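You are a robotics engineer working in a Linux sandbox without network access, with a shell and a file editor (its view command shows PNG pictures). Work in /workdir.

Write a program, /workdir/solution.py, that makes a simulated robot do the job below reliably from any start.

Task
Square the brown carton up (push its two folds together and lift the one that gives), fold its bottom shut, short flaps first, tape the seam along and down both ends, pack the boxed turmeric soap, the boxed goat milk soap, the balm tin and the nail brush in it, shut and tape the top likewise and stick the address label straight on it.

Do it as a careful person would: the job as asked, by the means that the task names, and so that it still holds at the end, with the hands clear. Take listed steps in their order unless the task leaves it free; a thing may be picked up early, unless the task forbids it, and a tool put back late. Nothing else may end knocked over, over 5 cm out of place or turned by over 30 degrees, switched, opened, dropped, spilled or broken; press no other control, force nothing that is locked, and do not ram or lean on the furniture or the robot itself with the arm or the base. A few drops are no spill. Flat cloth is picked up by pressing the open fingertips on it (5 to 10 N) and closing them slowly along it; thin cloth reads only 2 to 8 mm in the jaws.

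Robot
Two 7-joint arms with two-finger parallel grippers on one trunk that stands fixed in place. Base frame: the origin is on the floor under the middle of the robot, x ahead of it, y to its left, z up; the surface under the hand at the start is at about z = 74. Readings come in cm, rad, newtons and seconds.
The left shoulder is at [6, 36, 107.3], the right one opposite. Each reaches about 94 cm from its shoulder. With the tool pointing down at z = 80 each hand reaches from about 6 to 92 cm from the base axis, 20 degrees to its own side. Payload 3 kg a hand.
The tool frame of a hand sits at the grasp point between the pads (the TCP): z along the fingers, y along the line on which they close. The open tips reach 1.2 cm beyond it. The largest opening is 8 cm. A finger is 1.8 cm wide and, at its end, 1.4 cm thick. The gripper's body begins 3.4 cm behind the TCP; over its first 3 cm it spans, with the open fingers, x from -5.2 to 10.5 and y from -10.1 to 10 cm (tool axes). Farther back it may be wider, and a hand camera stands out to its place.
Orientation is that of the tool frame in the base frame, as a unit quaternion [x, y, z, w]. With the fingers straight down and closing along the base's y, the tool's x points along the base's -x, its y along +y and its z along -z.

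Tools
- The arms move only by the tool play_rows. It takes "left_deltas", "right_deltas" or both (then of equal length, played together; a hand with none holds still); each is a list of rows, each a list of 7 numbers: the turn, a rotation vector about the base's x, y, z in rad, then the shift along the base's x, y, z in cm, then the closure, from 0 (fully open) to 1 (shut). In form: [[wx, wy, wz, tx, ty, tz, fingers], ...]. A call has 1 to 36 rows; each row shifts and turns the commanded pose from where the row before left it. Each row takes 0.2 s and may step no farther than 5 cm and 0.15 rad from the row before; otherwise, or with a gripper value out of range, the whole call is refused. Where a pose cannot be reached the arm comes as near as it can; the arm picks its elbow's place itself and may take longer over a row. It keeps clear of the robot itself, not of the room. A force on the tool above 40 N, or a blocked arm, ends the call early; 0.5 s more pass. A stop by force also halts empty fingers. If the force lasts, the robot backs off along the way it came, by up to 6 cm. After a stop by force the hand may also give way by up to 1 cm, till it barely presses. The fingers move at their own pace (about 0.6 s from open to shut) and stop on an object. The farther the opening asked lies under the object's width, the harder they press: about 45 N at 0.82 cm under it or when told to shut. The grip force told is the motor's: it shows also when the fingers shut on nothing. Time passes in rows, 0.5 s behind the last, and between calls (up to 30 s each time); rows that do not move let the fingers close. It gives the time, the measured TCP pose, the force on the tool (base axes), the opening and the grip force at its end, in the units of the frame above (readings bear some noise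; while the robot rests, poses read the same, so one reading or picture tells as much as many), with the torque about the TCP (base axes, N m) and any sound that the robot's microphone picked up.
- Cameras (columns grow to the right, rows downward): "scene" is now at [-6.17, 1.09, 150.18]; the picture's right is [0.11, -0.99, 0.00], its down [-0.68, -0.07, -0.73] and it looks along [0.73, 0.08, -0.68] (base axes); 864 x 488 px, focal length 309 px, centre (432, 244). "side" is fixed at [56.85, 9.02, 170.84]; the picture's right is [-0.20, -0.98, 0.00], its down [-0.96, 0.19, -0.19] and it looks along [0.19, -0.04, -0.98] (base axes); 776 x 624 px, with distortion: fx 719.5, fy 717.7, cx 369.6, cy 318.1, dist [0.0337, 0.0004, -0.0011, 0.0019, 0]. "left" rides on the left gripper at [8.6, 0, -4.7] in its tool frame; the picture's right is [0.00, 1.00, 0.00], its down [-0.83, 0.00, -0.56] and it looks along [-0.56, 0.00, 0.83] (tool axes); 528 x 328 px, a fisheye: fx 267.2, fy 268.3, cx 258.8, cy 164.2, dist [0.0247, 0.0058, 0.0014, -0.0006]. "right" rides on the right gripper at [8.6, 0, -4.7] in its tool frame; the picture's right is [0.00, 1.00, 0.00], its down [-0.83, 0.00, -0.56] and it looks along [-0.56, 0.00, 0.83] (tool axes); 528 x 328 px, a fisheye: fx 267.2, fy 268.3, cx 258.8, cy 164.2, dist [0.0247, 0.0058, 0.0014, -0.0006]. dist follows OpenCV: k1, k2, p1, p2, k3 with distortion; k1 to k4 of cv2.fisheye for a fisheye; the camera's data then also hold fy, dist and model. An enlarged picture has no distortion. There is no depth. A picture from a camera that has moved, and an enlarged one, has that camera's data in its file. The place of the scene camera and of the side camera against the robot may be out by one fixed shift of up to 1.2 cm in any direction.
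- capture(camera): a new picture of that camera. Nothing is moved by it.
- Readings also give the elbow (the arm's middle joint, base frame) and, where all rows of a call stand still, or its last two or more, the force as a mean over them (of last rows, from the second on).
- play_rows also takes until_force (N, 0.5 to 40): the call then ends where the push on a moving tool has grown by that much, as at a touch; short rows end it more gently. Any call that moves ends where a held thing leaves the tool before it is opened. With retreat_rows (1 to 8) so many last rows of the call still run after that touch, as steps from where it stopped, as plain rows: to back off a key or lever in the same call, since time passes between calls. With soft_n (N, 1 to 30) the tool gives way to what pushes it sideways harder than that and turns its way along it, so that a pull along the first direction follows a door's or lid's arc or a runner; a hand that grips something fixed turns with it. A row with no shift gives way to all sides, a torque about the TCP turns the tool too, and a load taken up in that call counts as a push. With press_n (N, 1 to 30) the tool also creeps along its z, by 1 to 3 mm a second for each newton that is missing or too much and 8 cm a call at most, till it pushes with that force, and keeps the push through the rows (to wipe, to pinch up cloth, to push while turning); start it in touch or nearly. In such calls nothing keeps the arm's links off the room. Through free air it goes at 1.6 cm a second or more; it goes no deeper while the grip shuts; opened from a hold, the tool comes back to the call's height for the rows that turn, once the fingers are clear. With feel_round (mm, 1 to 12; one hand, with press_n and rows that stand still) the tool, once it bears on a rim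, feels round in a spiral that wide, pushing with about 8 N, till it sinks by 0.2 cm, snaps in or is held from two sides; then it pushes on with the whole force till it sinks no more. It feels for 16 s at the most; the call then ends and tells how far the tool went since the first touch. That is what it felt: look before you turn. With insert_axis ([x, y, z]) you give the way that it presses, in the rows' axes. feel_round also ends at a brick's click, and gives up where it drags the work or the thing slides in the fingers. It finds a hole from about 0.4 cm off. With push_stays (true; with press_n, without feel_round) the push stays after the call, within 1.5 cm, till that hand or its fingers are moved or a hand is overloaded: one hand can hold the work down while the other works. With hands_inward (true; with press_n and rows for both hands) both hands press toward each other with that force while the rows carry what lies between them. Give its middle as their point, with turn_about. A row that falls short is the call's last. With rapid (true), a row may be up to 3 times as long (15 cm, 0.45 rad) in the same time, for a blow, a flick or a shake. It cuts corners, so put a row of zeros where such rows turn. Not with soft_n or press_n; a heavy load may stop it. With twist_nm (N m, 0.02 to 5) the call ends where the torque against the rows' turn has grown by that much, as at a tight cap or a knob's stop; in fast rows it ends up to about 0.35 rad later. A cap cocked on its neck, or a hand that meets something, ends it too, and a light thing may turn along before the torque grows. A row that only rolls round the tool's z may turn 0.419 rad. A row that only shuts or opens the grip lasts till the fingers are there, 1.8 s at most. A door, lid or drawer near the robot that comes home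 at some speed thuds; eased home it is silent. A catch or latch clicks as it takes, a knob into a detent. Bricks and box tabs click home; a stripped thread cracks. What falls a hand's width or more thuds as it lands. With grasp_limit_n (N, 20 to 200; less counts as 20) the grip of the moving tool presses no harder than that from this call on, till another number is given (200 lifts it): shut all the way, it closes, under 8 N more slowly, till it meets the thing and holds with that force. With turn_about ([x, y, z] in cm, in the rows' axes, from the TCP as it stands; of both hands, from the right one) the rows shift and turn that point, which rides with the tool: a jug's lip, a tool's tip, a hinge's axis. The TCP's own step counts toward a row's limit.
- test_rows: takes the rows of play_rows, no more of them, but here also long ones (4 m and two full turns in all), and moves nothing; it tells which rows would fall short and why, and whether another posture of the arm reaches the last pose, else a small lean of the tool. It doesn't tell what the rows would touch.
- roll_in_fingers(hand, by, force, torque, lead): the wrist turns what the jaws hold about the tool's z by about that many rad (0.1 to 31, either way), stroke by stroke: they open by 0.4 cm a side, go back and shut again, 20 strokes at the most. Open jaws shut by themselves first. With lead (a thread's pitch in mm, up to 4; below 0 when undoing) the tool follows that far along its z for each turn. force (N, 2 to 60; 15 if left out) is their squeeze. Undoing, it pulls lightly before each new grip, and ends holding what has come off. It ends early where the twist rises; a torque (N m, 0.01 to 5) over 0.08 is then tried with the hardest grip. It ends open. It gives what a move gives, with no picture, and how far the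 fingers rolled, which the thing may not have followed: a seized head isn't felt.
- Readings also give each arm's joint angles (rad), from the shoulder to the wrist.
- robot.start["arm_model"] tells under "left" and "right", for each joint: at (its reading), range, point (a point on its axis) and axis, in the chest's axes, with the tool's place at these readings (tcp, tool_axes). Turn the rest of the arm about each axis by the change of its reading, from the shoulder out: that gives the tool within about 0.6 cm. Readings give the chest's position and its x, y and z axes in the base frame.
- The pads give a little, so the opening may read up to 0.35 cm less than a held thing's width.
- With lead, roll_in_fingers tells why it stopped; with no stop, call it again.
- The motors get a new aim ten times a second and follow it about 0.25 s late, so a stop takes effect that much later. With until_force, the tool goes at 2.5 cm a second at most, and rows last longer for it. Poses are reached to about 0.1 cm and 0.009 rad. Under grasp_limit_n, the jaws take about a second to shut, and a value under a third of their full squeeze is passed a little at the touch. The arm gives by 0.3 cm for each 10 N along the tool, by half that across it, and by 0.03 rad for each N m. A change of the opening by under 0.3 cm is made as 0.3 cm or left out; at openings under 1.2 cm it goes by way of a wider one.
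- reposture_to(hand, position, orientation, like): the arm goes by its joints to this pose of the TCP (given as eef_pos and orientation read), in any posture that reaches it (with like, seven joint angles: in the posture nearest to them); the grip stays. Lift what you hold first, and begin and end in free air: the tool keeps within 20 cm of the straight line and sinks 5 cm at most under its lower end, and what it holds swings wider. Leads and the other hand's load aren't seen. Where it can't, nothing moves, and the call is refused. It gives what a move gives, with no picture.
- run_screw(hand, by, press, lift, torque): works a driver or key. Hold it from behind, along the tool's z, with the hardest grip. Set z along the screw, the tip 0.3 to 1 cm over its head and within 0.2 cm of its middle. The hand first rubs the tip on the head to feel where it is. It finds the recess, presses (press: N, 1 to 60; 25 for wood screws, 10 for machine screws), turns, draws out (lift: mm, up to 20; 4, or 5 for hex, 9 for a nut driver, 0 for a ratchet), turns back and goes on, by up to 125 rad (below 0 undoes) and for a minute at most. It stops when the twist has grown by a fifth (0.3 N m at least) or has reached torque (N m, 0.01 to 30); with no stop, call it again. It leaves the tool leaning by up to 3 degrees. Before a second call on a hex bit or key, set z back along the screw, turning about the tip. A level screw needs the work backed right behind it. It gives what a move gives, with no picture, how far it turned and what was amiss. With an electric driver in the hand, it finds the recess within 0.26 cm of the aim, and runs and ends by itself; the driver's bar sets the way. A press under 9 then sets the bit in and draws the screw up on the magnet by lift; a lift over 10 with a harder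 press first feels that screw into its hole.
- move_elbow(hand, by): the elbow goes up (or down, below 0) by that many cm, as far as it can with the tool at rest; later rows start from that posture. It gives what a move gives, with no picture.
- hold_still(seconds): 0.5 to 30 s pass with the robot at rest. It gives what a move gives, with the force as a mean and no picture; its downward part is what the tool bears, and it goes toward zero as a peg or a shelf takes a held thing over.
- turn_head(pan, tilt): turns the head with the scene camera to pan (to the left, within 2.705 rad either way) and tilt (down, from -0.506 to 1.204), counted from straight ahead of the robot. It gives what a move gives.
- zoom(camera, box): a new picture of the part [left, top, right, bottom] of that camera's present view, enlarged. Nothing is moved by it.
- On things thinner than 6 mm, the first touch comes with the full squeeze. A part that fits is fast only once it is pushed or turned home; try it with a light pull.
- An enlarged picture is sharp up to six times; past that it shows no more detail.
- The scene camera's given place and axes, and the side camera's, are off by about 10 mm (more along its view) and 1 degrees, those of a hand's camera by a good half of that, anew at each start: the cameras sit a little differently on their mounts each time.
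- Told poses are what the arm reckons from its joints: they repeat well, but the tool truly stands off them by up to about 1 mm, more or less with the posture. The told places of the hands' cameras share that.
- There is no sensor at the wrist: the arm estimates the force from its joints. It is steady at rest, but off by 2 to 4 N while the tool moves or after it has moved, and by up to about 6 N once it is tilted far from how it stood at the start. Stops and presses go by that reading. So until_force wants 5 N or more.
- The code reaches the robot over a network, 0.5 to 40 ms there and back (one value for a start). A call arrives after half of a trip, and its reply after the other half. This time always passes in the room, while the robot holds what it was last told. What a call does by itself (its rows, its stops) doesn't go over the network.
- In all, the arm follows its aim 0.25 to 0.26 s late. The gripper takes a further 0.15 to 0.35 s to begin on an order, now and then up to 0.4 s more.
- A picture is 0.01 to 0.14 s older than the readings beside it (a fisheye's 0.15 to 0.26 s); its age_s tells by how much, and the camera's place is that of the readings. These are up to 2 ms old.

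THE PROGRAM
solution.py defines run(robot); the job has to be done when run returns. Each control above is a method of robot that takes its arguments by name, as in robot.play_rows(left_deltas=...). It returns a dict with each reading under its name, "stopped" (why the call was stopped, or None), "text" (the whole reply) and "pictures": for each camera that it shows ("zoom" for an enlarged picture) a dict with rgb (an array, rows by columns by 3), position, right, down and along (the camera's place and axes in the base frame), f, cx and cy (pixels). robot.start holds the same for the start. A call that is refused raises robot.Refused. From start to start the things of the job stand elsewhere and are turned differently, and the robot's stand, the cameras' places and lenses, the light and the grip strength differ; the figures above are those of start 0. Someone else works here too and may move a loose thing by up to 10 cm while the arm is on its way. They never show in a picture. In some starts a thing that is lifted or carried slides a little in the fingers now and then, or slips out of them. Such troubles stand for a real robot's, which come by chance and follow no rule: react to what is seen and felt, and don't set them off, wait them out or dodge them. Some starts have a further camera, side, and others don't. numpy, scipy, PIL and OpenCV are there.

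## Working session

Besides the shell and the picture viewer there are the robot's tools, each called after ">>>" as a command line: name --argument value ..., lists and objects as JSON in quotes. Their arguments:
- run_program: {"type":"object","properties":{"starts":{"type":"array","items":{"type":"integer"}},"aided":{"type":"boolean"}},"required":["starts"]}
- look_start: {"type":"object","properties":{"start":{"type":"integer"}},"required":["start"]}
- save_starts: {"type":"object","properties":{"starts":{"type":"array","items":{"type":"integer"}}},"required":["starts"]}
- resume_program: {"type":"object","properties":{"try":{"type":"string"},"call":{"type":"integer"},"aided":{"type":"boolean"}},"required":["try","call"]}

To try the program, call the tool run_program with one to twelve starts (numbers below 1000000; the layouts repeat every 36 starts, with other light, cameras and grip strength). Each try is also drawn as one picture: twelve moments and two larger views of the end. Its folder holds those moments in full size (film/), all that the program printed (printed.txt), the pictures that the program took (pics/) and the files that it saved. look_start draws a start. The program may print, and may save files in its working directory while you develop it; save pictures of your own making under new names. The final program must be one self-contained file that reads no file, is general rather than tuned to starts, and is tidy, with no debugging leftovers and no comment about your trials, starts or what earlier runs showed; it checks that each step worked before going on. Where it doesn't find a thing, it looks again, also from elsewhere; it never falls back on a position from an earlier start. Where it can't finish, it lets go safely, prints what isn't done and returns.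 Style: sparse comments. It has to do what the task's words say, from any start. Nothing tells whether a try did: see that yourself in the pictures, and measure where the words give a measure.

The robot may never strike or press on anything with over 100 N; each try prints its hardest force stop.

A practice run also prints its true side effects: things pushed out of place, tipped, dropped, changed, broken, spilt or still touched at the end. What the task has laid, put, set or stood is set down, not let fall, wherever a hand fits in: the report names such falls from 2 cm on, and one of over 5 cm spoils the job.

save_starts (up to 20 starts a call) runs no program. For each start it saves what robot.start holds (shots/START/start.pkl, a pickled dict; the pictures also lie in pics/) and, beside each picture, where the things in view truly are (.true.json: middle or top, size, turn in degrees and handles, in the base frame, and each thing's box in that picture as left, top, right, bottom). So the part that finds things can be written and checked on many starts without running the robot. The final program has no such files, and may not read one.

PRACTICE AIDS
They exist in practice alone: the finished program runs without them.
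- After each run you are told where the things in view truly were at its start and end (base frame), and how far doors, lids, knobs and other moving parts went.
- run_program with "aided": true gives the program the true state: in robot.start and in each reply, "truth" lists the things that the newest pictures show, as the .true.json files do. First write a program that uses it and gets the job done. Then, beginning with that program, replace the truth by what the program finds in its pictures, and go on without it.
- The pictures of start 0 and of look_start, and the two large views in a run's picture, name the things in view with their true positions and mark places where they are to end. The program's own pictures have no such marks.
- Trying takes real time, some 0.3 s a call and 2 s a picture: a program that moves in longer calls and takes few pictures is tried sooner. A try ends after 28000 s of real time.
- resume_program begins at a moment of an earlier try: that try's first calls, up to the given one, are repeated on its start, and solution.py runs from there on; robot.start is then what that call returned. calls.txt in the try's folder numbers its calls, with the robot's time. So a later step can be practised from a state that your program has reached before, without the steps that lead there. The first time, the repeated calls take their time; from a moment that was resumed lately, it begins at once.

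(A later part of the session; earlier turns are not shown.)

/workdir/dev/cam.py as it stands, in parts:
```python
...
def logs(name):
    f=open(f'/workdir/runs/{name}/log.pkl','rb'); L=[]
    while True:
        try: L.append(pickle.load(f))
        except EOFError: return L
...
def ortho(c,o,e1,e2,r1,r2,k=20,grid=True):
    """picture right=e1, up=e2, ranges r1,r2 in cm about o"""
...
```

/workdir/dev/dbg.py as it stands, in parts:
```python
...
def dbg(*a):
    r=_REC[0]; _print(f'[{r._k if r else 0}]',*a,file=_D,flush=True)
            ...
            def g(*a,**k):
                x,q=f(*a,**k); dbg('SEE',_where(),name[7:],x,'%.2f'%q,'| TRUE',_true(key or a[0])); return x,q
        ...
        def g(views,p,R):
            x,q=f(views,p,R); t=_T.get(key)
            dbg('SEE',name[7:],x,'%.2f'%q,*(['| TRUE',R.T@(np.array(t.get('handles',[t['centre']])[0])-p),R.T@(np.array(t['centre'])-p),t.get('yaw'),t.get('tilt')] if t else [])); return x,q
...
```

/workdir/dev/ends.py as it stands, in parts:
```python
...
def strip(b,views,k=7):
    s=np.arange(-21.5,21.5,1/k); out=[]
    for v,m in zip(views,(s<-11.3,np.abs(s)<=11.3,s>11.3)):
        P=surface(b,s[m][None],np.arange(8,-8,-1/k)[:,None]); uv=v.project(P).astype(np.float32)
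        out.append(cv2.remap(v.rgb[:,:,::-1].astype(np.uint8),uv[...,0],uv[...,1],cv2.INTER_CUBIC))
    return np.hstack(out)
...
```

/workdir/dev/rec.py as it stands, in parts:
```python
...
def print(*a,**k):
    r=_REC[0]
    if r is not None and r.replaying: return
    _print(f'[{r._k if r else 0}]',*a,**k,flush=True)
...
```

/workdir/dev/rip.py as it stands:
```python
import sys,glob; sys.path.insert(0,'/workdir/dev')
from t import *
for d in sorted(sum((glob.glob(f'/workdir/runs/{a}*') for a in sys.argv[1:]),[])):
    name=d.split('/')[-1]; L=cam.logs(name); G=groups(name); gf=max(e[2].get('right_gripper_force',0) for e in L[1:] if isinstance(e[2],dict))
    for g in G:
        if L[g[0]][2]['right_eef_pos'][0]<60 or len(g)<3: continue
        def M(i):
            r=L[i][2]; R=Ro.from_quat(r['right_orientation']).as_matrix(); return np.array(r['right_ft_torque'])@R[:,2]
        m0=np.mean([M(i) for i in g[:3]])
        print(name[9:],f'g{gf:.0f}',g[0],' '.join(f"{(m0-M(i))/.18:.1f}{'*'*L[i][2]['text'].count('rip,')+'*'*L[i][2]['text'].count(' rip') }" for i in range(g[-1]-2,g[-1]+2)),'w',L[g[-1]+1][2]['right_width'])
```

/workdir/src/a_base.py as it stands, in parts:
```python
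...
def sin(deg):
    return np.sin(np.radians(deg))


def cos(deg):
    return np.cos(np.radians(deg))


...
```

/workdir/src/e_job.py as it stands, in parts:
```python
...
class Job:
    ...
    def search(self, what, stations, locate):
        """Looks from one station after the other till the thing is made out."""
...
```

```bash
cd /workdir; for r in 077_start112 077_start63 077_start69 078_start117; do echo == $r; python3 - <<E
import re
L=[l for l in open('/workdir/runs/$r/dbg.txt')]
for i,l in enumerate(L):
    if 'meet_wall' in l and 'meet_wall' not in L[i+1] and float(re.search(r'r \[\s*([\d.]+)',l)[1])>60:
        for m in L[i-1:i+9]:
            if ' r [' in m: print(re.sub(' +',' ',m.strip())[:170])
        print()
E
done
```

```text
== 077_start112
[172] go meet_wall:1120 t262.8 r [ 84.22 -10.84 104.51] F[ 0 -1 -4] w2.2 M[ 0.1 -0. -0.2]
[173] go meet_wall:1120 t263.6 r [ 84.05 -10.84 104.48] F[ 1 -2 -4] w2.2 M[-0.1 -0.4 -0.1]
[174] go lay_strip:1152 t266.5 r [ 83.6 -10.66 107.85] F[ 1 -2 -4] w2.23 M[-0.1 -0.6 -0.6] >> heard: rip, rip
[175] go lay_strip:1154 t271.8 r [ 77.32 -8.52 111.33] F[-2 -1 -3] w2.2 M[-0. 0.2 -0.3]
[176] go lay_strip:1156 t272.6 r [ 77.29 -8.57 111.04] F[-2 -2 -4] w2.2 M[ 0. 0.2 -0. ]
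[177] go lay_strip:1156 t273.3 r [ 77.33 -8.56 111.02] F[-3 -1 0] w2.2 M[-0. 0.2 -0.2]
[178] go lay_strip:1156 t274.0 r [ 77.34 -8.58 111.02] F[-2 -2 5] w2.2 M[-0.1 0.4 -0. ] >> heard: rip
[179] go roll:1129 t274.9 r [ 76.42 -8.3 111. ] F[0 0 3] w2.2 M[ 0.4 0.1 -0.1] >> heard: rip
[180] go roll:1129 t275.8 r [ 75.24 -7.85 111. ] F[-2 -1 4] w2.2 M[ 0.4 0.1 -0.1]
[181] go roll:1129 t276.8 r [ 73.98 -7.48 111.01] F[-1 -1 4] w2.2 M[ 0.5 0.1 -0.2] >> heard: rip

[479] go meet_wall:1120 t767.6 r [ 83.91 -11.54 97.31] F[ 0 -1 -3] w2.2 M[ 0. -0.1 -0.2]
[480] go meet_wall:1120 t768.3 r [ 83.71 -11.45 97.34] F[ 2 -2 -3] w2.2 M[-0.2 -0.4 -0.1]
[481] go lay_strip:1152 t771.0 r [ 83.29 -11.38 100.66] F[ 1 -2 -3] w2.23 M[-0.1 -0.5 -0.3] >> heard: rip
[482] go lay_strip:1154 t776.4 r [ 77.02 -9.31 104.16] F[ 0 -3 -4] w2.2 M[ 0.1 0.2 -0. ]
[483] go lay_strip:1156 t777.1 r [ 77.03 -9.25 103.85] F[-2 -2 -3] w2.2 M[-0. 0.3 -0. ]
[484] go lay_strip:1156 t777.8 r [ 77. -9.25 103.8 ] F[-1 -2 -1] w2.2 M[0. 0.2 0. ]
[485] go lay_strip:1156 t778.5 r [ 77.03 -9.27 103.8 ] F[-2 -1 4] w2.2 M[-0. 0.3 -0.1] >> heard: rip
[486] go roll:1129 t779.5 r [ 75.84 -8.95 103.79] F[-1 0 4] w2.2 M[ 0.2 0.3 -0.1]
[487] go roll:1129 t780.4 r [ 74.73 -8.52 103.79] F[ 0 -2 7] w2.2 M[ 0.2 0.2 -0.1] >> heard: rip
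[488] go roll:1129 t781.3 r [ 73.44 -8.12 103.78] F[-1 0 7] w2.2 M[-0. 0.2 -0.2] >> heard: rip

== 077_start63
[172] go meet_wall:1120 t263.9 r [ 84.5 -9.74 104.06] F[ 0 -2 -5] w2.2 M[ 0. -0.5 -0.2]
[173] go meet_wall:1120 t264.6 r [ 84.26 -9.69 104.2 ] F[ 1 -2 -6] w2.2 M[-0.2 -0.9 -0.4] >> heard: rip
[174] go lay_strip:1152 t267.3 r [ 83.87 -9.64 107.47] F[ 3 -3 -8] w2.23 M[-0.2 -1.1 -0.3] >> heard: rip, rip
[175] go lay_strip:1154 t272.6 r [ 77.56 -7.65 110.97] F[-2 -2 -5] w2.2 M[-0.1 -0.2 -0.1]
[176] go lay_strip:1156 t273.3 r [ 77.52 -7.68 110.83] F[-2 -2 0] w2.2 M[-0.1 -0.2 -0.2] >> heard: rip
[177] go lay_strip:1156 t274.0 r [ 77.59 -7.67 110.79] F[-2 -2 4] w2.2 M[-0.2 -0.1 -0.2]
[178] go roll:1129 t274.9 r [ 76.63 -7.42 110.79] F[-1 -2 3] w2.2 M[-0. -0.2 -0.1] >> heard: rip
[179] go roll:1129 t275.8 r [ 75.48 -7.03 110.81] F[-1 -2 2] w2.2 M[ 0.1 -0.3 -0.1]
[180] go roll:1129 t276.7 r [ 74.23 -6.73 110.8 ] F[ 0 -2 4] w2.2 M[-0. -0.3 -0.1] >> heard: rip

[466] go meet_wall:1120 t749.8 r [ 83.44 -11.55 96.96] F[ 1 -2 -6] w2.2 M[-0.1 -0.7 -0.2]
[467] go meet_wall:1120 t750.5 r [ 83.27 -11.46 96.97] F[ 3 -3 -6] w2.2 M[-0.2 -1. -0.2] >> heard: rip
[468] go lay_strip:1152 t753.2 r [ 82.86 -11.41 100.28] F[ 2 -3 -7] w2.23 M[-0.3 -1.1 -0.5] >> heard: rip, rip
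[469] go lay_strip:1154 t758.5 r [ 76.52 -9.28 103.69] F[ 0 -1 -5] w2.2 M[ 0.1 -0.4 -0.1]
[470] go lay_strip:1156 t759.2 r [ 76.49 -9.24 103.62] F[ 0 -1 1] w2.2 M[ 0. -0.3 -0.1] >> heard: rip
[471] go lay_strip:1156 t759.9 r [ 76.5 -9.27 103.62] F[ 0 -1 5] w2.2 M[ 0. -0.3 -0.1]
[472] go roll:1129 t760.8 r [ 75.58 -9.04 103.62] F[1 0 4] w2.2 M[ 0.1 -0.1 -0.1]
[473] go roll:1129 t761.7 r [ 74.44 -8.65 103.63] F[ 1 -1 7] w2.2 M[-0.1 -0.2 -0.3] >> heard: rip
[474] go roll:1129 t762.6 r [ 73.27 -8.28 103.62] F[ 0 -2 5] w2.2 M[-0.2 -0.4 -0.2] >> heard: rip

== 077_start69
[240] go meet_wall:1120 t392.3 r [ 84.97 -10.72 103.63] F[ 0 2 -5] w2.2 M[-0. 0.2 -0.5]
[241] go meet_wall:1120 t393.0 r [ 84.78 -10.77 103.61] F[ 3 1 -5] w2.2 M[-0.2 -0.2 -0.4]
[242] go lay_strip:1152 t395.7 r [ 84.35 -10.64 106.94] F[ 3 1 -5] w2.23 M[-0.2 -0.2 -0.5] >> heard: rip
[243] go lay_strip:1154 t401.0 r [ 78.1 -8.47 110.63] F[2 2 2] w2.2 M[ 0.3 0.3 -0.2] >> heard: rip
[244] go lay_strip:1156 t401.8 r [ 78.14 -8.5 110.62] F[2 1 6] w2.2 M[ 0.3 0.5 -0.2]
[245] go roll:1129 t402.5 r [ 77.7 -8.39 110.64] F[1 1 7] w2.2 M[ 0.2 0.3 -0.3]
[246] go roll:1129 t403.4 r [ 76.54 -8.05 110.65] F[2 2 8] w2.2 M[ 0.1 0.3 -0.4] >> heard: rip
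[247] go roll:1129 t404.3 r [ 75.27 -7.66 110.65] F[0 2 5] w2.2 M[ 0.4 0.3 -0.5] >> heard: rip

[921] go meet_wall:1120 t1560.6 r [ 83.85 -11.73 96.66] F[ 0 2 -4] w2.2 M[-0.1 0.3 -0.4]
[922] go meet_wall:1120 t1561.3 r [ 83.62 -11.73 96.73] F[ 3 2 -5] w2.2 M[-0.1 -0.2 -0.5]
[923] go lay_strip:1152 t1564.1 r [ 83.2 -11.62 100.04] F[ 2 1 -5] w2.23 M[-0.3 -0.2 -0.6] >> heard: rip
[924] go lay_strip:1154 t1569.4 r [ 76.99 -9.52 103.49] F[ 0 2 -6] w2.2 M[ 0.1 0.3 -0.4]
[925] go lay_strip:1156 t1570.1 r [ 77.02 -9.48 103.48] F[0 2 1] w2.2 M[ 0.1 0.4 -0.4] >> heard: rip
[926] go lay_strip:1156 t1570.8 r [ 76.99 -9.49 103.47] F[0 2 4] w2.2 M[ 0.1 0.4 -0.4]
[927] go roll:1129 t1571.8 r [ 76.37 -9.26 103.49] F[2 3 5] w2.2 M[ 0.1 0.4 -0.3]
[928] go roll:1129 t1572.7 r [ 75.16 -8.81 103.48] F[1 1 5] w2.2 M[-0. 0.2 -0.4] >> heard: rip
[929] go roll:1129 t1573.6 r [ 73.98 -8.42 103.49] F[2 1 6] w2.2 M[ 0.1 0.3 -0.3]

== 078_start117
[176] go meet_wall:1128 t273.2 r [ 85.48 -10.13 103.68] F[ 1 -2 -4] w2.21 M[ 0.1 -0.2 0.3]
[177] go meet_wall:1128 t273.9 r [ 85.3 -10.1 103.62] F[ 5 -2 -5] w2.21 M[ 0.1 -0.6 0.4]
[178] go lay_strip:1160 t276.6 r [ 84.86 -10.01 106.91] F[ 4 -3 -5] w2.23 M[ 0. -0.6 0.3] >> heard: rip
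[179] go lay_strip:1162 t281.9 r [ 78.82 -8.09 110.49] F[ 3 -2 -3] w2.21 M[0.1 0.2 0.5]
[180] go lay_strip:1164 t282.6 r [ 78.88 -8.13 110.1 ] F[ 1 -1 -4] w2.21 M[0.1 0.2 0.3]
[181] go lay_strip:1164 t283.4 r [ 78.85 -8.14 110.08] F[ 0 -1 -2] w2.21 M[0.1 0.2 0.2]
[182] go lay_strip:1164 t284.1 r [ 78.8 -8.12 110.08] F[ 1 -1 4] w2.21 M[0. 0.2 0.2] >> heard: snap, rip
[183] go roll:1137 t285.0 r [ 77.88 -7.81 110.08] F[ 4 -3 4] w2.21 M[0. 0.2 0.5]
[184] go roll:1137 t285.9 r [ 76.74 -7.49 110.08] F[ 4 -2 4] w2.21 M[0. 0.1 0.3] >> heard: rip
[185] go roll:1137 t286.9 r [ 75.5 -7.15 110.07] F[ 4 -1 5] w2.21 M[0.1 0.2 0.3] >> heard: rip

[389] go meet_wall:1128 t636.8 r [ 85.68 -10.03 103.74] F[ 2 -1 -3] w2.21 M[0.1 0. 0.4]
[390] go meet_wall:1128 t637.5 r [ 85.49 -10.05 103.82] F[ 6 -1 -4] w2.21 M[ 0.1 -0.4 0.4]
[391] go lay_strip:1160 t640.3 r [ 85.08 -9.99 107.2 ] F[ 6 -3 -5] w2.23 M[ 0.3 -0.3 0.3] >> heard: rip
[392] go lay_strip:1162 t645.6 r [ 78.91 -8.12 110.66] F[ 4 -2 -4] w2.21 M[0.2 0.4 0.5]
[393] go lay_strip:1164 t646.3 r [ 78.83 -8.02 110.35] F[5 0 0] w2.21 M[-0. 0.4 0.6]
[394] go lay_strip:1164 t647.0 r [ 78.88 -8.04 110.35] F[3 0 2] w2.21 M[0.2 0.5 0.4] >> heard: snap, rip
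[395] go lay_strip:1164 t647.8 r [ 78.89 -8.04 110.35] F[ 4 -2 6] w2.21 M[0.2 0.5 0.6]
[396] go roll:1137 t648.7 r [ 77.75 -7.76 110.33] F[4 0 3] w2.21 M[0.4 0.2 0.5] >> heard: rip
[397] go roll:1137 t649.6 r [ 76.52 -7.38 110.36] F[3 0 6] w2.21 M[0.2 0.1 0.2]
[398] go roll:1137 t650.5 r [ 75.34 -7. 110.34] F[ 3 -2 6] w2.21 M[0.2 0.2 0.2] >> heard: rip

[478] go meet_wall:1128 t776.5 r [ 85.55 -9.89 103.84] F[ 6 -3 -4] w2.21 M[ 0.1 -0.2 0.6]
[479] go meet_wall:1128 t777.2 r [ 85.41 -9.83 103.82] F[ 7 -2 -3] w2.21 M[ 0.1 -0.4 0.4]
[480] go lay_strip:1160 t779.9 r [ 84.95 -9.78 107.14] F[ 4 -2 -4] w2.23 M[-0.1 -0.6 0.3] >> heard: rip
[481] go lay_strip:1162 t785.2 r [ 78.7 -7.9 110.65] F[ 3 0 -3] w2.21 M[0.2 0.1 0.5]
[482] go lay_strip:1164 t786.1 r [ 78.75 -7.94 110.36] F[ 2 0 -4] w2.21 M[0.2 0.1 0.4]
[483] go lay_strip:1164 t786.8 r [ 78.74 -7.92 110.35] F[ 2 -1 0] w2.21 M[0.3 0.1 0.4] >> heard: snap, rip
[484] go lay_strip:1164 t787.5 r [ 78.72 -7.91 110.35] F[ 2 -1 3] w2.21 M[0.3 0.1 0.4]
[485] go lay_strip:1164 t788.2 r [ 78.7 -7.89 110.34] F[ 3 -1 6] w2.21 M[0.2 0.2 0.5]
[486] go roll:1137 t789.1 r [ 77.81 -7.67 110.36] F[ 5 -1 7] w2.21 M[0.2 0.3 0.6] >> heard: rip
[487] go roll:1137 t790.1 r [ 76.69 -7.29 110.36] F[ 5 -1 7] w2.21 M[-0.1 0.2 0.4]

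[567] go meet_wall:1128 t919.2 r [ 86.04 -9.56 103.7 ] F[ 4 -2 -5] w2.21 M[ 0.3 -0.2 0.5]
[568] go meet_wall:1128 t919.9 r [ 85.84 -9.53 103.76] F[ 6 -4 -5] w2.21 M[ 0.3 -0.5 0.4]
[569] go lay_strip:1160 t922.6 r [ 85.44 -9.46 107.11] F[ 4 -4 -5] w2.23 M[ 0.2 -0.5 0.1] >> heard: rip
[570] go lay_strip:1162 t928.0 r [ 79.28 -7.68 110.55] F[ 2 -2 -5] w2.21 M[ 0.6 -0.1 0.4]
[571] go lay_strip:1164 t928.7 r [ 79.27 -7.61 110.32] F[ 3 -2 -2] w2.21 M[0.3 0. 0.5]
[572] go lay_strip:1164 t929.4 r [ 79.23 -7.59 110.33] F[ 3 -2 2] w2.21 M[0.2 0. 0.5] >> heard: snap, rip
[573] go lay_strip:1164 t930.1 r [ 79.26 -7.58 110.32] F[ 3 -1 6] w2.21 M[0.2 0.2 0.5]
[574] go roll:1137 t931.0 r [ 78.07 -7.25 110.33] F[ 3 -1 5] w2.21 M[ 0.2 -0. 0.4] >> heard: rip
[575] go roll:1137 t932.0 r [ 76.97 -6.95 110.31] F[ 4 -2 7] w2.21 M[ 0.2 -0. 0.5]
[576] go roll:1137 t932.9 r [ 75.72 -6.58 110.3 ] F[ 3 -3 7] w2.21 M[-0. -0.1 0.4] >> heard: rip
```

```bash
cd /workdir; cat > dev/t3.py <<'E'
import sys,re,glob; sys.path.insert(0,'/workdir/dev')
import cam,numpy as np
from scipy.spatial.transform import Rotation as Ro
np.set_printoptions(precision=2,suppress=True,linewidth=220)
name=sys.argv[1]; L=cam.logs(name); lever=float(sys.argv[4]) if len(sys.argv)>4 else 17.6
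for i in range(int(sys.argv[2]),int(sys.argv[3])+1):
    r=L[i][2]
    if not isinstance(r,dict) or 'right_eef_pos' not in r: continue
    T={t['name']:t for t in r.get('truth',[])}; c=T.get('brown carton inside'); g=T.get('red tape gun')
    p=np.array(r['right_eef_pos']); R=Ro.from_quat(r['right_orientation']).as_matrix(); o=f'{i} '
    if c:
        y=np.radians((c['yaw']+90)%180-90); u=np.array([np.cos(y),np.sin(y),0]); v=np.array([-u[1],u[0],0])
        nose=-R[:,0]; face=np.cross(nose,v)*np.sign(np.cross(nose,v)@(u+[0,0,1]))
        ro=p+lever*nose-3.45*face; top=91.4 if c['top'][2]>85 else 83.8
        o+=f"along {(ro-c['top'])@u:.2f} across {(ro-c['top'])@v:.2f} up {ro[2]-top:.2f} slope {np.degrees(np.arctan2(-nose[2],nose@u)):.1f} M {np.array(r['right_ft_torque'])@v:.2f} Fu {np.array(r['right_force'])@u:.1f} Fz {r['right_force'][2]:.1f} box {c['top']} w {r['right_width']}"
    if g: o+=f" gun h{R.T@(np.array(g['handles'][0])-p)} c{R.T@(np.array(g['centre'])-p)}"
    print(o,*[l for l in r['text'].split('\n') if l.startswith('heard')])
E
python3 dev/t3.py 078_start117 156 206; echo; python3 dev/t3.py 077_start112 168 182 18.3
```

```text
156 along 27.69 across -25.39 up -17.13 slope 0.1 M 0.16 Fu 0.7 Fz 2.1 box [67.0, -4.5, 90.6] w 2.21 gun h[6.07 0.04 0.02] c[-3.25  1.65 -0.  ]
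157 along 27.69 across -25.39 up -13.08 slope 0.0 M 0.08 Fu -0.2 Fz -3.6 box [67.0, -4.5, 90.6] w 2.21 gun h[ 6.19  0.   -0.08] c[-3.16  1.69  0.01]
158 along 27.68 across -25.35 up -7.10 slope 0.1 M 0.37 Fu 1.8 Fz -5.0 box [67.0, -4.5, 90.6] w 2.21 gun h[ 6.11 -0.02 -0.08] c[-3.18  1.71  0.04]
159 along 14.99 across -15.93 up 7.07 slope 90.0 M 0.19 Fu 2.0 Fz -4.9 box [67.0, -4.5, 90.6] w 2.21 gun h[ 6.23  0.02 -0.03] c[-3.17  1.74  0.09]
160 along 15.01 across -15.92 up 7.06 slope 89.9 M 0.18 Fu 2.1 Fz -4.8 box [67.0, -4.5, 90.6] w 2.21 gun h[ 6.23  0.05 -0.04] c[-3.17  1.74  0.09]
161 along 14.98 across -16.00 up 7.16 slope 90.0 M 0.18 Fu 0.7 Fz -3.9 box [67.0, -4.5, 90.6] w 2.21 gun h[ 6.14  0.   -0.04] c[-3.16  1.75  0.06]
163 along 14.99 across -16.02 up 7.15 slope 90.0 M 0.13 Fu -0.3 Fz -3.1 box [67.0, -4.5, 90.6] w 2.21 gun h[ 6.15 -0.   -0.02] c[-3.15  1.74  0.08]
164 along 15.00 across -16.05 up 7.17 slope 90.0 M 0.17 Fu 0.9 Fz -4.7 box [67.0, -4.5, 90.6] w 2.21 gun h[ 6.13 -0.01 -0.11] c[-3.17  1.72  0.09]
165 along 15.01 across -16.00 up 7.15 slope 90.0 M 0.18 Fu 0.9 Fz -4.8 box [67.0, -4.5, 90.6] w 2.21 gun h[ 6.15 -0.02 -0.04] c[-3.15  1.72  0.06]
167 along 15.00 across -15.99 up 7.15 slope 90.0 M 0.19 Fu 3.1 Fz -4.0 box [67.0, -4.5, 90.6] w 2.21 gun h[ 6.15 -0.02 -0.05] c[-3.15  1.73  0.05]
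168 along 14.86 across -16.02 up 7.19 slope 90.0 M 0.19 Fu 2.8 Fz -4.1 box [67.1, -4.5, 90.6] w 2.21 gun h[ 6.21  0.03 -0.04] c[-3.19  1.78  0.06]
169 along 14.98 across -0.51 up -4.21 slope 102.2 M -0.01 Fu 2.6 Fz -3.0 box [67.1, -4.5, 90.6] w 2.21 gun h[ 6.18  0.01 -0.07] c[-3.17  1.71  0.08]
170 along 13.65 across -0.50 up -4.21 slope 102.2 M -0.07 Fu 2.7 Fz -4.1 box [67.1, -4.5, 90.6] w 2.21 gun h[ 6.17 -0.02 -0.05] c[-3.16  1.77  0.13]
171 along 13.41 across -0.59 up -4.22 slope 102.2 M -0.01 Fu 2.6 Fz -3.8 box [67.1, -4.5, 90.6] w 2.21 gun h[ 6.2   0.03 -0.01] c[-3.16  1.72  0.14]
172 along 13.12 across -0.56 up -4.23 slope 102.2 M 0.08 Fu 2.8 Fz -3.7 box [67.1, -4.5, 90.6] w 2.21 gun h[ 6.2  -0.   -0.03] c[-3.15  1.69  0.12]
173 along 12.92 across -0.55 up -4.23 slope 102.2 M -0.05 Fu 0.5 Fz -2.7 box [67.1, -4.5, 90.6] w 2.21 gun h[ 6.2   0.01 -0.09] c[-3.13  1.79  0.09]
174 along 12.64 across -0.53 up -4.24 slope 102.2 M -0.04 Fu 1.7 Fz -2.2 box [67.1, -4.5, 90.6] w 2.21 gun h[ 6.2  -0.03 -0.1 ] c[-3.13  1.75  0.08]
175 along 12.42 across -0.55 up -4.25 slope 102.2 M -0.02 Fu 2.9 Fz -4.4 box [67.1, -4.5, 90.6] w 2.21 gun h[ 6.11 -0.01 -0.03] c[-3.21  1.8   0.05]
176 along 12.19 across -0.52 up -4.22 slope 102.0 M -0.12 Fu 1.9 Fz -4.2 box [67.1, -4.5, 90.6] w 2.21 gun h[ 6.17  0.09 -0.05] c[-3.19  1.75  0.07]
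177 along 12.23 across -0.56 up -4.37 slope 101.2 M -0.52 Fu 5.6 Fz -5.4 box [67.1, -4.5, 90.6] w 2.21 gun h[ 6.2   0.03 -0.03] c[-3.13  1.78  0.07]
178 along 11.82 across -0.63 up -1.10 slope 101.1 M -0.60 Fu 5.2 Fz -5.2 box [67.1, -4.5, 90.6] w 2.23 gun h[ 6.18 -0.11 -0.07] c[-3.12  1.81  0.1 ] heard: rip
179 along 9.89 across -0.41 up 1.31 slope 86.5 M 0.22 Fu 3.4 Fz -2.9 box [67.1, -4.5, 90.6] w 2.21 gun h[ 6.12  0.04 -0.07] c[-3.2   1.76  0.07]
180 along 9.95 across -0.43 up 0.92 slope 86.5 M 0.18 Fu 1.1 Fz -3.8 box [67.1, -4.5, 90.6] w 2.21 gun h[ 6.11 -0.03 -0.05] c[-3.21  1.69  0.1 ]
181 along 9.93 across -0.45 up 0.90 slope 86.5 M 0.23 Fu 0.6 Fz -2.0 box [67.1, -4.5, 90.6] w 2.21 gun h[ 6.13 -0.   -0.03] c[-3.19  1.71  0.11]
182 along 9.95 across -0.44 up 0.89 slope 86.3 M 0.25 Fu 1.6 Fz 3.8 box [67.1, -4.5, 90.6] w 2.21 gun h[ 6.13 -0.02 -0.06] c[-3.2   1.75  0.11] heard: snap, rip
183 along 8.93 across -0.42 up 0.90 slope 86.4 M 0.18 Fu 5.0 Fz 4.3 box [67.1, -4.5, 90.6] w 2.21 gun h[ 6.13 -0.01 -0.07] c[-3.2   1.78  0.11]
184 along 7.76 across -0.44 up 0.90 slope 86.4 M 0.11 Fu 4.2 Fz 4.4 box [67.1, -4.5, 90.6] w 2.21 gun h[ 6.13  0.04 -0.08] c[-3.2   1.73  0.07] heard: rip
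185 along 6.51 across -0.41 up 0.88 slope 86.3 M 0.24 Fu 4.1 Fz 4.9 box [67.1, -4.5, 90.6] w 2.21 gun h[ 6.14 -0.03 -0.03] c[-3.19  1.77  0.04] heard: rip
186 along 6.47 across -0.48 up 0.89 slope 86.5 M 0.31 Fu 4.0 Fz 5.5 box [67.1, -4.4, 90.6] w 2.21 gun h[ 6.14  0.03 -0.04] c[-3.18  1.75  0.1 ]
187 along 6.47 across -0.47 up 0.88 slope 86.4 M 0.52 Fu 3.3 Fz 6.6 box [67.1, -4.4, 90.6] w 2.21 gun h[ 6.15 -0.03 -0.02] c[-3.18  1.78  0.07]
188 along 6.51 across -0.51 up 0.87 slope 86.2 M 0.49 Fu 2.8 Fz 8.3 box [67.1, -4.4, 90.6] w 2.21 gun h[ 6.15 -0.02 -0.02] c[-3.18  1.77  0.08]
189 along 6.51 across -0.50 up 0.87 slope 86.2 M 0.43 Fu 2.0 Fz 6.1 box [67.1, -4.4, 90.6] w 2.21 gun h[ 6.15 -0.02 -0.03] c[-3.18  1.78  0.07]
190 along 6.48 across -0.51 up 0.88 slope 86.3 M 0.48 Fu 1.6 Fz 6.9 box [67.1, -4.4, 90.6] w 2.21 gun h[ 6.15 -0.01 -0.01] c[-3.18  1.8   0.09]
191 along 6.47 across -0.43 up 0.87 slope 86.2 M 0.38 Fu 2.4 Fz 5.7 box [67.1, -4.5, 90.6] w 2.21 gun h[6.15 0.02 0.02] c[-3.18  1.71  0.08]
192 along 5.58 across -0.44 up 0.89 slope 86.0 M 0.32 Fu 3.8 Fz 6.3 box [67.1, -4.5, 90.6] w 2.21 gun h[ 6.13 -0.02 -0.04] c[-3.22  1.73  0.05]
193 along 2.25 across -0.41 up 0.89 slope 81.6 M 0.00 Fu 5.1 Fz 7.9 box [67.1, -4.5, 90.6] w 2.21 gun h[ 6.16  0.01 -0.  ] c[-3.18  1.7   0.07] heard: rip
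194 along -1.62 across -0.37 up 0.88 slope 75.5 M -0.08 Fu 5.8 Fz 6.4 box [67.1, -4.5, 90.6] w 2.21 gun h[ 6.12 -0.01  0.  ] c[-3.23  1.78  0.05] heard: rip
195 along -5.49 across -0.42 up 0.86 slope 67.1 M -0.38 Fu 5.0 Fz 7.5 box [67.1, -4.5, 90.6] w 2.21 gun h[ 6.16  0.03 -0.04] c[-3.24  1.73  0.06] heard: rip
196 along -8.92 across -0.44 up 0.85 slope 59.7 M -0.15 Fu 3.6 Fz 4.7 box [67.1, -4.5, 90.6] w 2.21 gun h[ 6.13  0.05 -0.02] c[-3.19  1.74  0.06] heard: rip
197 along -13.17 across -0.38 up -1.31 slope 28.4 M 0.37 Fu 3.8 Fz -2.4 box [67.1, -4.5, 90.6] w 2.21 gun h[ 6.1   0.02 -0.  ] c[-3.26  1.78  0.09] heard: rip
198 along -12.82 across -0.39 up -1.10 slope 28.4 M 0.38 Fu 1.8 Fz -3.5 box [67.1, -4.5, 90.6] w 2.21 gun h[ 6.13  0.   -0.01] c[-3.24  1.76  0.08]
199 along -12.64 across -0.36 up -1.08 slope 28.4 M 0.51 Fu 1.3 Fz -2.9 box [67.1, -4.5, 90.6] w 2.21 gun h[ 6.1  -0.01  0.01] c[-3.26  1.75  0.1 ]
200 along -12.54 across -0.38 up -1.28 slope 28.8 M 0.72 Fu -1.1 Fz -1.6 box [67.1, -4.5, 90.6] w 2.21 gun h[ 6.13  0.02 -0.01] c[-3.19  1.72  0.05]
201 along -12.39 across -0.31 up -1.29 slope 29.0 M 0.74 Fu -4.6 Fz -3.5 box [67.1, -4.5, 90.6] w 2.21 gun h[6.07 0.1  0.01] c[-3.29  1.75  0.07] heard: rip
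202 along -12.16 across -0.32 up -1.24 slope 29.0 M 0.89 Fu -4.3 Fz -5.2 box [67.1, -4.5, 90.6] w 2.23 gun h[6.07 0.27 0.  ] c[-3.35  1.61  0.04]
203 along -11.73 across -0.39 up -5.85 slope 28.9 M 0.62 Fu -0.2 Fz -1.4 box [67.1, -4.5, 90.6] w 2.32 gun h[6.03 0.46 0.04] c[-3.41  1.57  0.04] heard: rip
204 along -11.50 across -0.35 up -5.69 slope 42.0 M 0.54 Fu -1.0 Fz -4.9 box [67.1, -4.5, 90.6] w 2.32 gun h[6.07 0.52 0.03] c[-3.41  1.52  0.1 ]
205 along -11.61 across -0.33 up -5.70 slope 47.2 M 0.36 Fu -0.4 Fz -4.2 box [67.1, -4.5, 90.6] w 2.32 gun h[6.01 0.51 0.03] c[-3.38  1.51  0.01] heard: snap
206 along -15.82 across -0.34 up -5.05 slope 47.1 M 0.21 Fu 2.7 Fz -2.5 box [67.1, -4.5, 90.6] w 2.32 gun h[6.   0.46 0.04] c[-3.45  1.52  0.05]

168 along 13.02 across -0.49 up -4.11 slope 101.8 M 0.15 Fu -1.1 Fz -4.1 box [66.0, -4.8, 90.6] w 2.2 gun h[ 5.33  0.04 -0.16] c[-4.01  1.77  0.07]
169 along 12.74 across -0.50 up -4.09 slope 101.9 M 0.13 Fu -1.6 Fz -3.7 box [66.0, -4.8, 90.6] w 2.2 gun h[ 5.33  0.09 -0.14] c[-4.03  1.73  0.08]
170 along 12.50 across -0.50 up -4.09 slope 101.9 M 0.14 Fu -0.1 Fz -3.7 box [66.0, -4.8, 90.6] w 2.2 gun h[ 5.31  0.01 -0.13] c[-4.02  1.78  0.02]
171 along 12.23 across -0.50 up -4.17 slope 101.9 M 0.16 Fu -1.7 Fz -3.9 box [66.0, -4.8, 90.6] w 2.2 gun h[ 5.31  0.06 -0.1 ] c[-4.05  1.74  0.01]
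172 along 12.20 across -0.54 up -4.14 slope 101.4 M -0.00 Fu -0.1 Fz -3.8 box [66.0, -4.8, 90.6] w 2.2 gun h[ 5.31  0.09 -0.13] c[-4.04  1.78  0.03]
173 along 12.13 across -0.53 up -4.21 slope 101.1 M -0.39 Fu 1.7 Fz -3.5 box [66.0, -4.8, 90.6] w 2.2 gun h[ 5.32 -0.01 -0.16] c[-4.01  1.82  0.04]
174 along 11.73 across -0.56 up -0.87 slope 100.8 M -0.62 Fu 1.3 Fz -3.8 box [66.0, -4.8, 90.6] w 2.23 gun h[ 5.21 -0.15 -0.1 ] c[-4.07  1.88 -0.  ] heard: rip, rip
175 along 9.77 across -0.50 up 1.44 slope 85.9 M 0.17 Fu -1.9 Fz -3.2 box [66.0, -4.8, 90.6] w 2.2 gun h[ 5.18  0.03 -0.12] c[-4.17  1.8   0.08]
176 along 9.74 across -0.58 up 1.15 slope 86.0 M 0.21 Fu -1.0 Fz -3.9 box [66.0, -4.8, 90.6] w 2.2 gun h[ 5.17  0.06 -0.16] c[-4.17  1.75  0.01]
177 along 9.81 across -0.52 up 1.13 slope 85.9 M 0.20 Fu -2.3 Fz -0.2 box [66.0, -4.8, 90.6] w 2.2 gun h[ 5.19  0.01 -0.08] c[-4.16  1.81  0.01]
178 along 9.80 across -0.52 up 1.13 slope 86.0 M 0.30 Fu -1.6 Fz 5.3 box [66.0, -4.8, 90.6] w 2.2 gun h[ 5.19  0.02 -0.15] c[-4.16  1.8   0.02] heard: rip
179 along 8.90 across -0.45 up 1.10 slope 85.8 M 0.19 Fu -0.1 Fz 2.6 box [66.0, -4.8, 90.6] w 2.2 gun h[ 5.21  0.05 -0.1 ] c[-4.14  1.8   0.02] heard: rip
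180 along 7.64 across -0.39 up 1.10 slope 85.8 M 0.24 Fu -1.2 Fz 4.3 box [66.0, -4.8, 90.6] w 2.2 gun h[ 5.21  0.05 -0.15] c[-4.14  1.76  0.07]
181 along 6.31 across -0.41 up 1.11 slope 85.8 M 0.25 Fu -0.4 Fz 3.7 box [66.0, -4.8, 90.6] w 2.2 gun h[ 5.2   0.09 -0.1 ] c[-4.15  1.82  0.11] heard: rip
182 along 6.28 across -0.38 up 1.12 slope 86.0 M 0.27 Fu -0.7 Fz 4.3 box [66.0, -4.8, 90.6] w 2.2 gun h[ 5.2   0.04 -0.12] c[-4.14  1.79  0.08]
```

```bash
cd /workdir; python3 - <<'E'
import sys; sys.path.insert(0,'dev')
import cam
L=cam.logs('078_start117')
for t in L[205][2]['truth']: print(t)
print(L[178][2]['text'])
E
grep -n "gun(" dev/src_c9/f_job.py | head -20; python3 dev/rip.py 077 073 075 | cut -c1-100; ls runs/078_start117/pics | head -80 | tail -50
```

```text
{'name': 'boxed turmeric soap', 'centre': [65.4, 21.7, 75.8], 'size': [8.0, 5.6, 2.6], 'yaw': -71.0, 'tilt': 0, 'foot_top_z': [74.5, 77.1]}
{'name': 'brown carton inside', 'top': [67.1, -4.5, 90.6], 'size': [20.8, 13.8], 'yaw': 164.0}
{'name': 'boxed goat milk soap', 'centre': [61.6, 34.2, 75.8], 'size': [8.0, 5.6, 2.6], 'yaw': -79.0, 'tilt': 0, 'foot_top_z': [74.5, 77.1]}
{'name': 'balm tin', 'centre': [72.4, 22.4, 75.8], 'size': [5.4, 5.4, 2.6], 'yaw': -86.0, 'tilt': 0, 'foot_top_z': [74.5, 77.1]}
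{'name': 'nail brush', 'centre': [72.0, 34.4, 75.9], 'size': [9.2, 3.6, 2.9], 'yaw': -92.0, 'tilt': 0, 'foot_top_z': [74.5, 77.4]}
{'name': 'address label', 'centre': [85.9, 26.1, 81.5], 'size': [7.6, 11.4, 0.0], 'yaw': -126.0, 'tilt': 0, 'foot_top_z': [81.4, 81.6]}
{'name': 'brown carton front bottom flap', 'centre': [68.2, -0.8, 91.2], 'handles': [[70.8, -4.7, 91.1]], 'moves': 'turns', 'axis': [0.96, -0.28, 0.0], 'pivot': [69.3, 2.8, 91.2], 'now': 90.6, 'shut_open': [90.0, 0.0]}
{'name': 'red tape gun', 'centre': [50.1, 0.2, 99.5], 'size': [30.7, 12.5, 5.8], 'yaw': -17.0, 'tilt': 90, 'foot_top_z': [83.5, 115.4], 'handles': [[43.3, 2.3, 105.7]]}
{'name': 'brown carton left bottom flap', 'centre': [74.1, -6.5, 90.5], 'handles': [[70.6, -8.0, 90.3]], 'moves': 'turns', 'axis': [-0.29, -0.96, 0.0], 'pivot': [77.8, -7.7, 90.8], 'now': 94.7, 'shut_open': [90.0, 0.0]}
{'name': 'brown carton back bottom flap', 'centre': [65.9, -8.2, 91.2], 'handles': [[63.3, -4.3, 91.2]], 'moves': 'turns', 'axis': [-0.96, 0.28, 0.0], 'pivot': [64.8, -11.9, 91.2], 'now': 90.5, 'shut_open': [90.0, 0.0]}
{'name': 'brown carton right bottom flap', 'centre': [60.0, -2.5, 90.6], 'handles': [[63.5, -1.1, 90.4]], 'moves': 'turns', 'axis': [0.29, 0.96, 0.0], 'pivot': [56.3, -1.4, 90.8], 'now': 93.3, 'shut_open': [90.0, 0.0]}
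{'name': 'brown carton left wall', 'centre': [77.8, -7.7, 86.4], 'moves': 'turns', 'axis': [0.0, 0.0, 1.0], 'pivot': [75.4, -14.8, 86.4], 'now': 89.2, 'shut_open': [90.0, 0.0]}
{'name': 'brown carton back wall', 'centre': [64.8, -11.9, 86.4], 'moves': 'turns', 'axis': [0.0, 0.0, 1.0], 'pivot': [54.3, -8.6, 86.4], 'now': 90.8, 'shut_open': [90.0, 0.0]}
{'name': 'brown carton front top flap', 'centre': [69.3, 2.8, 77.8], 'handles': [[69.3, 2.7, 74.8]], 'moves': 'turns', 'axis': [-0.96, 0.28, 0.0], 'pivot': [69.3, 2.8, 81.6], 'now': 0.9, 'shut_open': [90.0, 0.0]}
{'name': 'brown carton left top flap', 'centre': [77.8, -7.7, 78.2], 'handles': [[77.8, -7.7, 75.2]], 'moves': 'turns', 'axis': [0.29, 0.96, 0.0], 'pivot': [77.8, -7.7, 82.0], 'now': -0.0, 'shut_open': [90.0, 0.0]}
{'name': 'brown carton back top flap', 'centre': [64.8, -11.8, 77.8], 'handles': [[64.8, -11.8, 74.8]], 'moves': 'turns', 'axis': [0.96, -0.28, 0.0], 'pivot': [64.8, -11.9, 81.6], 'now': 0.7, 'shut_open': [90.0, 0.0]}
t: 276.6
left_eef_pos: [64.15, -4.22, 92.9]
left_orientation: [0.137, 0.942, -0.046, 0.303]
left_force: [-1.0, 1.9, 20.3]
left_ft_torque: [0.16, -0.07, -0.14]
left_width: 7.82
left_gripper_force: 0.2
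left_joint angles: [0.848, 0.517, -0.3, 1.97, -0.529, 0.094, 0.855]
left_elbow: [22.69, 20.8, 130.91]
right_eef_pos: [84.86, -10.01, 106.91]
right_orientation: [0.609, 0.369, 0.519, -0.472]
right_force: [4.5, -3.3, -5.2]
right_ft_torque: [0.03, -0.63, 0.28]
right_width: 2.23
right_gripper_force: 22.8
right_joint angles: [0.0, 0.827, 0.201, 1.253, 1.644, 1.122, 1.22]
right_elbow: [34.7, -34.41, 122.82]
right joints allow a turn about the tool's z of: [0.698, -4.887]
chest position: [-0.04, 0.0, 107.31]
chest axes: [[1.0, 0.0, 0.0003], [0.0, 1.0, 0.0], [-0.0003, 0.0, 1.0]]
head pan, tilt: [0.403, 0.583]
heard: rip
32:    def take_gun(self):
44:    def fetch_gun(self):
49:            self.take_gun()
55:            self.slip, share = locate_held_gun(arms.look('left'), p, R)
100:        arms.go(right=[gun(15.5, 5, 90), gun(15, -4.2, 94)], speed=1.5)
103:        arms.go(right=[gun(far, -4.2, 94), gun(far, -0.9, 94)], speed=0.4)
105:        arms.go(right=[gun(far + ahead, up, slope) for ahead, up, slope in corner], speed=0.4)
107:            arms.go(right=gun(far - 1.5, up, 86), speed=0.3)
116:        arms.go(right=[gun(along, up + height, slope) for along, height, slope in corner], speed=0.6, turn=0.08)
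118:        arms.go(right=[gun(near + 0.15, -1, 28), gun(near + 0.15, -5.6, 28)], speed=0.5)
121:            arms.go(right=gun(near + 0.15, -5.6, slope), speed=0.5, turn=0.06)
124:        arms.go(right=gun(-16, -5, slope), speed=0.6)
125:        p, R = gun(-16, -2, slope)
131:        self.fetch_gun()
51 g40 167 -0.8 -0.1 2.2 4.2*** w 2.2
52 g26 163 0.4 1.2 3.2 3.1* w 2.21
52 g26 249 -0.7 0.0 1.7 4.3* w 2.21
53 g38 168 0.2 1.3 2.7 4.0*** w 2.2
53 g38 443 0.2 1.3 3.5 4.7*** w 2.2
54 g39 162 0.4 1.8 4.3* 5.5*** w 2.22
54 g39 432 -0.2 0.5* 2.9 4.8*** w 2.21
55 g44 165 -0.1 0.3 2.6 5.5*** w 2.2
56 g25 165 -0.3 0.1 2.0 3.5* w 2.22
56 g25 468 -0.1 -0.1 1.9 2.5* w 2.22
58 g27 165 -0.3 -0.2 1.8 4.3 w 2.21
58 g27 270 -0.5 0.5* 3.3 3.1* w 2.21
58 g27 582 -0.4 -0.5 2.3 2.5*** w 2.21
59 g32 164 0.2 1.4 2.0 4.0*** w 2.2
59 g32 453 -1.0 0.5 2.9* 5.0*** w 2.22
60 g26 172 -0.4 1.6 3.9 4.2*** w 2.23
60 g26 256 0.2 1.1 2.2 3.6* w 2.23
61 g39 168 0.6 0.8 1.6 4.4 w 2.2
61 g39 255 -0.3 1.6 3.8* 4.8*** w 2.21
61 g39 537 0.1 0.6 2.1 5.7*** w 2.21
76 g39 168 0.2 1.8 3.7* 4.7*** w 2.22
76 g39 448 0.1 1.2 3.9 5.2*** w 2.22
81 g32 163 -0.1 0.5 2.1 4.3*** w 2.21
81 g32 449 0.0 0.2 2.2 3.4*** w 2.21
58 g27 165 -0.9 -0.3 1.5 3.1* w 2.21
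112 g26 166 -0.3 0.6 2.8 4.0*** w 2.23
112 g26 474 0.6 1.2 3.2 3.8* w 2.23
120 g44 165 0.1 0.0 2.0 5.3*** w 2.19
120 g44 462 0.8 1.6 4.0 5.7*** w 2.21
63 g40 166 0.7 1.9 3.9* 5.2*** w 2.23
63 g40 460 -0.4 1.7 3.4* 4.3*** w 2.23
64 g44 169 0.4 0.7 4.0 6.3*** w 2.21
64 g44 475 -0.5 0.0* 2.6 5.8*** w 2.21
65 g44 170 0.3 1.8 3.4 4.9*** w 2.21
65 g44 488 -0.0 0.4 2.3 5.5*** w 2.2
67 g30 167 -0.1 0.9 2.2 2.8*** w 2.21
67 g30 464 -0.8 1.2 2.4* 3.4*** w 2.23
68 g32 165 -0.5 0.8* 2.8 3.5*** w 2.23
68 g32 464 0.2 1.6* 3.2 4.2*** w 2.23
69 g23 232 -0.3 -0.0 2.6 2.6* w 2.23
69 g23 914 0.1 -0.0 2.3 3.0* w 2.23
70 g45 166 0.1 0.7 2.4 5.6*** w 2.21
70 g45 468 0.1 1.1 2.9* 4.8*** w 2.21
71 g31 169 0.3 0.7 2.6 4.6*** w 2.21
71 g31 467 -0.2 0.3 1.9* 4.5*** w 2.21
71 g31 548 -0.7 0.3 2.1 3.6*** w 2.21
73 g29 166 0.1 0.1 2.2 4.1*** w 2.21
73 g29 466 0.1 1.5 3.9 5.3*** w 2.24
303_right.json
303_right.png
306_right.json
306_right.png
315_left.json
315_left.png
319_left.json
319_left.png
327_right.json
327_right.png
331_right.json
331_right.png
339_left.json
339_left.png
343_left.json
343_left.png
352_right.json
352_right.png
355_right.json
355_right.png
364_left.json
364_left.png
368_left.json
368_left.png
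383_left.json
383_left.png
384_right.json
384_right.png
387_right.json
387_right.png
390_right.json
390_right.png
399_left.json
399_left.png
403_left.json
403_left.png
411_right.json
411_right.png
414_right.json
414_right.png
423_left.json
423_left.png
427_left.json
427_left.png
485_left.json
485_left.png
486_right.json
486_right.png
491_left.json
491_left.png
```

```bash
cd /workdir; cat dev/k2.py dev/kin.py | head -120; python3 - <<'E'
import sys; sys.path.insert(0,'dev')
import cam,numpy as np,cv2
L=cam.logs('078_start117')
c=dict(L[151][2]['pictures']['right'])
for k in ('position','right','down','along','dist'): c[k]=np.array(c[k],float)
y=np.radians(10); a=np.array([np.cos(y),np.sin(y),0]); b=np.array([-a[1],a[0],0])
o=np.array([63.3,-40.8,0])+6.15*a
ims=[cam.ortho(c,o+[0,0,z],a,b,(-14,23),(-8,11),26) for z in (80,77.4)]
cv2.imwrite('dev/s.png',np.vstack(ims))
E
```

```text
import sys; sys.path.insert(0,'/workdir/dev')
import kin,cam,glob,numpy as np
src=''.join(open(f).read() for f in sorted(glob.glob('/workdir/src/*.py'))); exec(src)
np.set_printoptions(precision=2,suppress=True,linewidth=200)
L=cam.logs('077_start69'); A=kin.arms(L[0])['right']; q=L[155][2]['right_joint angles']
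class J(Job):
    def __init__(s): pass
j=J()
for turn in (0,18.5):
  for x in (64,67.5):
    j.box=Carton([x,-4.2,-17,90,0,0,0,0],BOTTOM_UP); j.slip=vec(0,0,turn)
    P=[j.gun_at(*a) for a in ((15.5,5,90),(15,-4.2,102),(11,1,86),(2,1,82),(-9.5,1,61),(-13,-1,28),(-12.7,-5.6,28),(-12.7,-5.6,60),(-16,-5,60))]
    print(turn,x); o=kin.follow(A,q,P)
    print('  ',' | '.join('e%.1f m%.2f w%s'%(e,m,A.fk(q)[2][5].round(0)) for q,e,m in o))
import numpy as np, pickle
from scipy.spatial.transform import Rotation as Rot
def rv2m(v):
    t=np.sqrt(v@v)
    if t<1e-12: return np.eye(3)
    k=v/t; K=np.array([[0,-k[2],k[1]],[k[2],0,-k[0]],[-k[1],k[0],0]])
    return np.eye(3)+np.sin(t)*K+(1-np.cos(t))*K@K
def m2rv(R):
    v=np.array([R[2,1]-R[1,2],R[0,2]-R[2,0],R[1,0]-R[0,1]])/2; s=np.sqrt(v@v); c=(np.trace(R)-1)/2
    if s<1e-6: return v if c>0 else Rot.from_matrix(R).as_rotvec()
    return v/s*np.arctan2(s,c)
class Arm:
    def __init__(s,m,chest=(0,0,107.3)):
        s.at=np.array(m['at']); s.lim=np.array(m['range']); s.pt=np.array(m['point'])+chest
        s.ax=np.array(m['axis']); s.ax/=np.linalg.norm(s.ax,axis=1)[:,None]
        s.tcp=np.array(m['tcp'])+chest; s.R0=Rot.from_matrix(np.array(m['tool_axes']).T).as_matrix()
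    def fk(s,q):
        R=np.eye(3); t=np.zeros(3); P=np.zeros((7,3)); Ax=np.zeros((7,3))
        for i in range(7):
            P[i]=R@s.pt[i]+t; Ax[i]=R@s.ax[i]
            Q=rv2m(s.ax[i]*(q[i]-s.at[i])); t=R@(s.pt[i]-Q@s.pt[i])+t; R=R@Q
        return R@s.tcp+t,R@s.R0,P,Ax
    def ik(s,p,R,q,n=60,null=0.0,pref=None):
        q=np.array(q,float); mid=s.lim.mean(1); half=(s.lim[:,1]-s.lim[:,0])/2
        for it in range(n):
            t,Q,P,Ax=s.fk(q)
            e=np.r_[(p-t)/30,m2rv(R@Q.T)]
            J=np.vstack([np.cross(Ax,t-P).T/30,Ax.T])
            en=np.linalg.norm(e)
            if en<3e-4 and (null==0 or it>n*0.6): break
            Ji=J.T@np.linalg.inv(J@J.T+(1e-3+0.02*min(en,1)**2)*np.eye(6))
            dq=Ji@e
            if null and it<n*0.6:
                u=(q-mid)/half; g=-u**5*2 if pref is None else pref-q
                dq+=null*(g-Ji@(J@g))
            dq*=min(1,0.4/max(np.abs(dq).max(),1e-9))
            q=np.clip(q+dq,s.lim[:,0],s.lim[:,1])
        t,Q,P,Ax=s.fk(q)
        return q,np.linalg.norm(p-t)+30*np.linalg.norm(m2rv(R@Q.T))
    def margin(s,q):
        m=np.minimum(q-s.lim[:,0],s.lim[:,1]-q); m[3]=min(q[3]-0.467,s.lim[3,1]-q[3]); return m
def arms(st=None):
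    if st is None: st=pickle.load(open('/workdir/shots/0/start.pkl','rb'))
    return {h:Arm(st['arm_model'][h]) for h in ('left','right')}
def follow(arm,q,poses,null=0.15,step=6):
    """walks poses [(p,R)], gives list of (q,err)"""
    out=[]; p0,R0=arm.fk(q)[:2]
    for p,R in [x[:2] for x in poses]:
        rv=m2rv(R@R0.T); n=int(max(np.linalg.norm(p-p0)/step,np.linalg.norm(rv)/0.25))+1; worst=0; mm=9
        for k in range(1,n+1):
            q,e=arm.ik(p0+(p-p0)*k/n,rv2m(rv*k/n)@R0,q,n=20,null=null); worst=max(worst,e); mm=min(mm,arm.margin(q).min())
        out.append((q,worst,mm)); p0,R0=p,R
    return out
def report(arm,q,poses,tag=''):
    o=follow(arm,q,poses)
    for i,(q,e,m) in enumerate(o):
        P=arm.fk(q)[2]; print(tag,i,q.round(2),'err %.1f marg %.2f'%(e,m),'elb',P[3].round(0),'wr',P[5].round(0))
    return o[-1][0]
```

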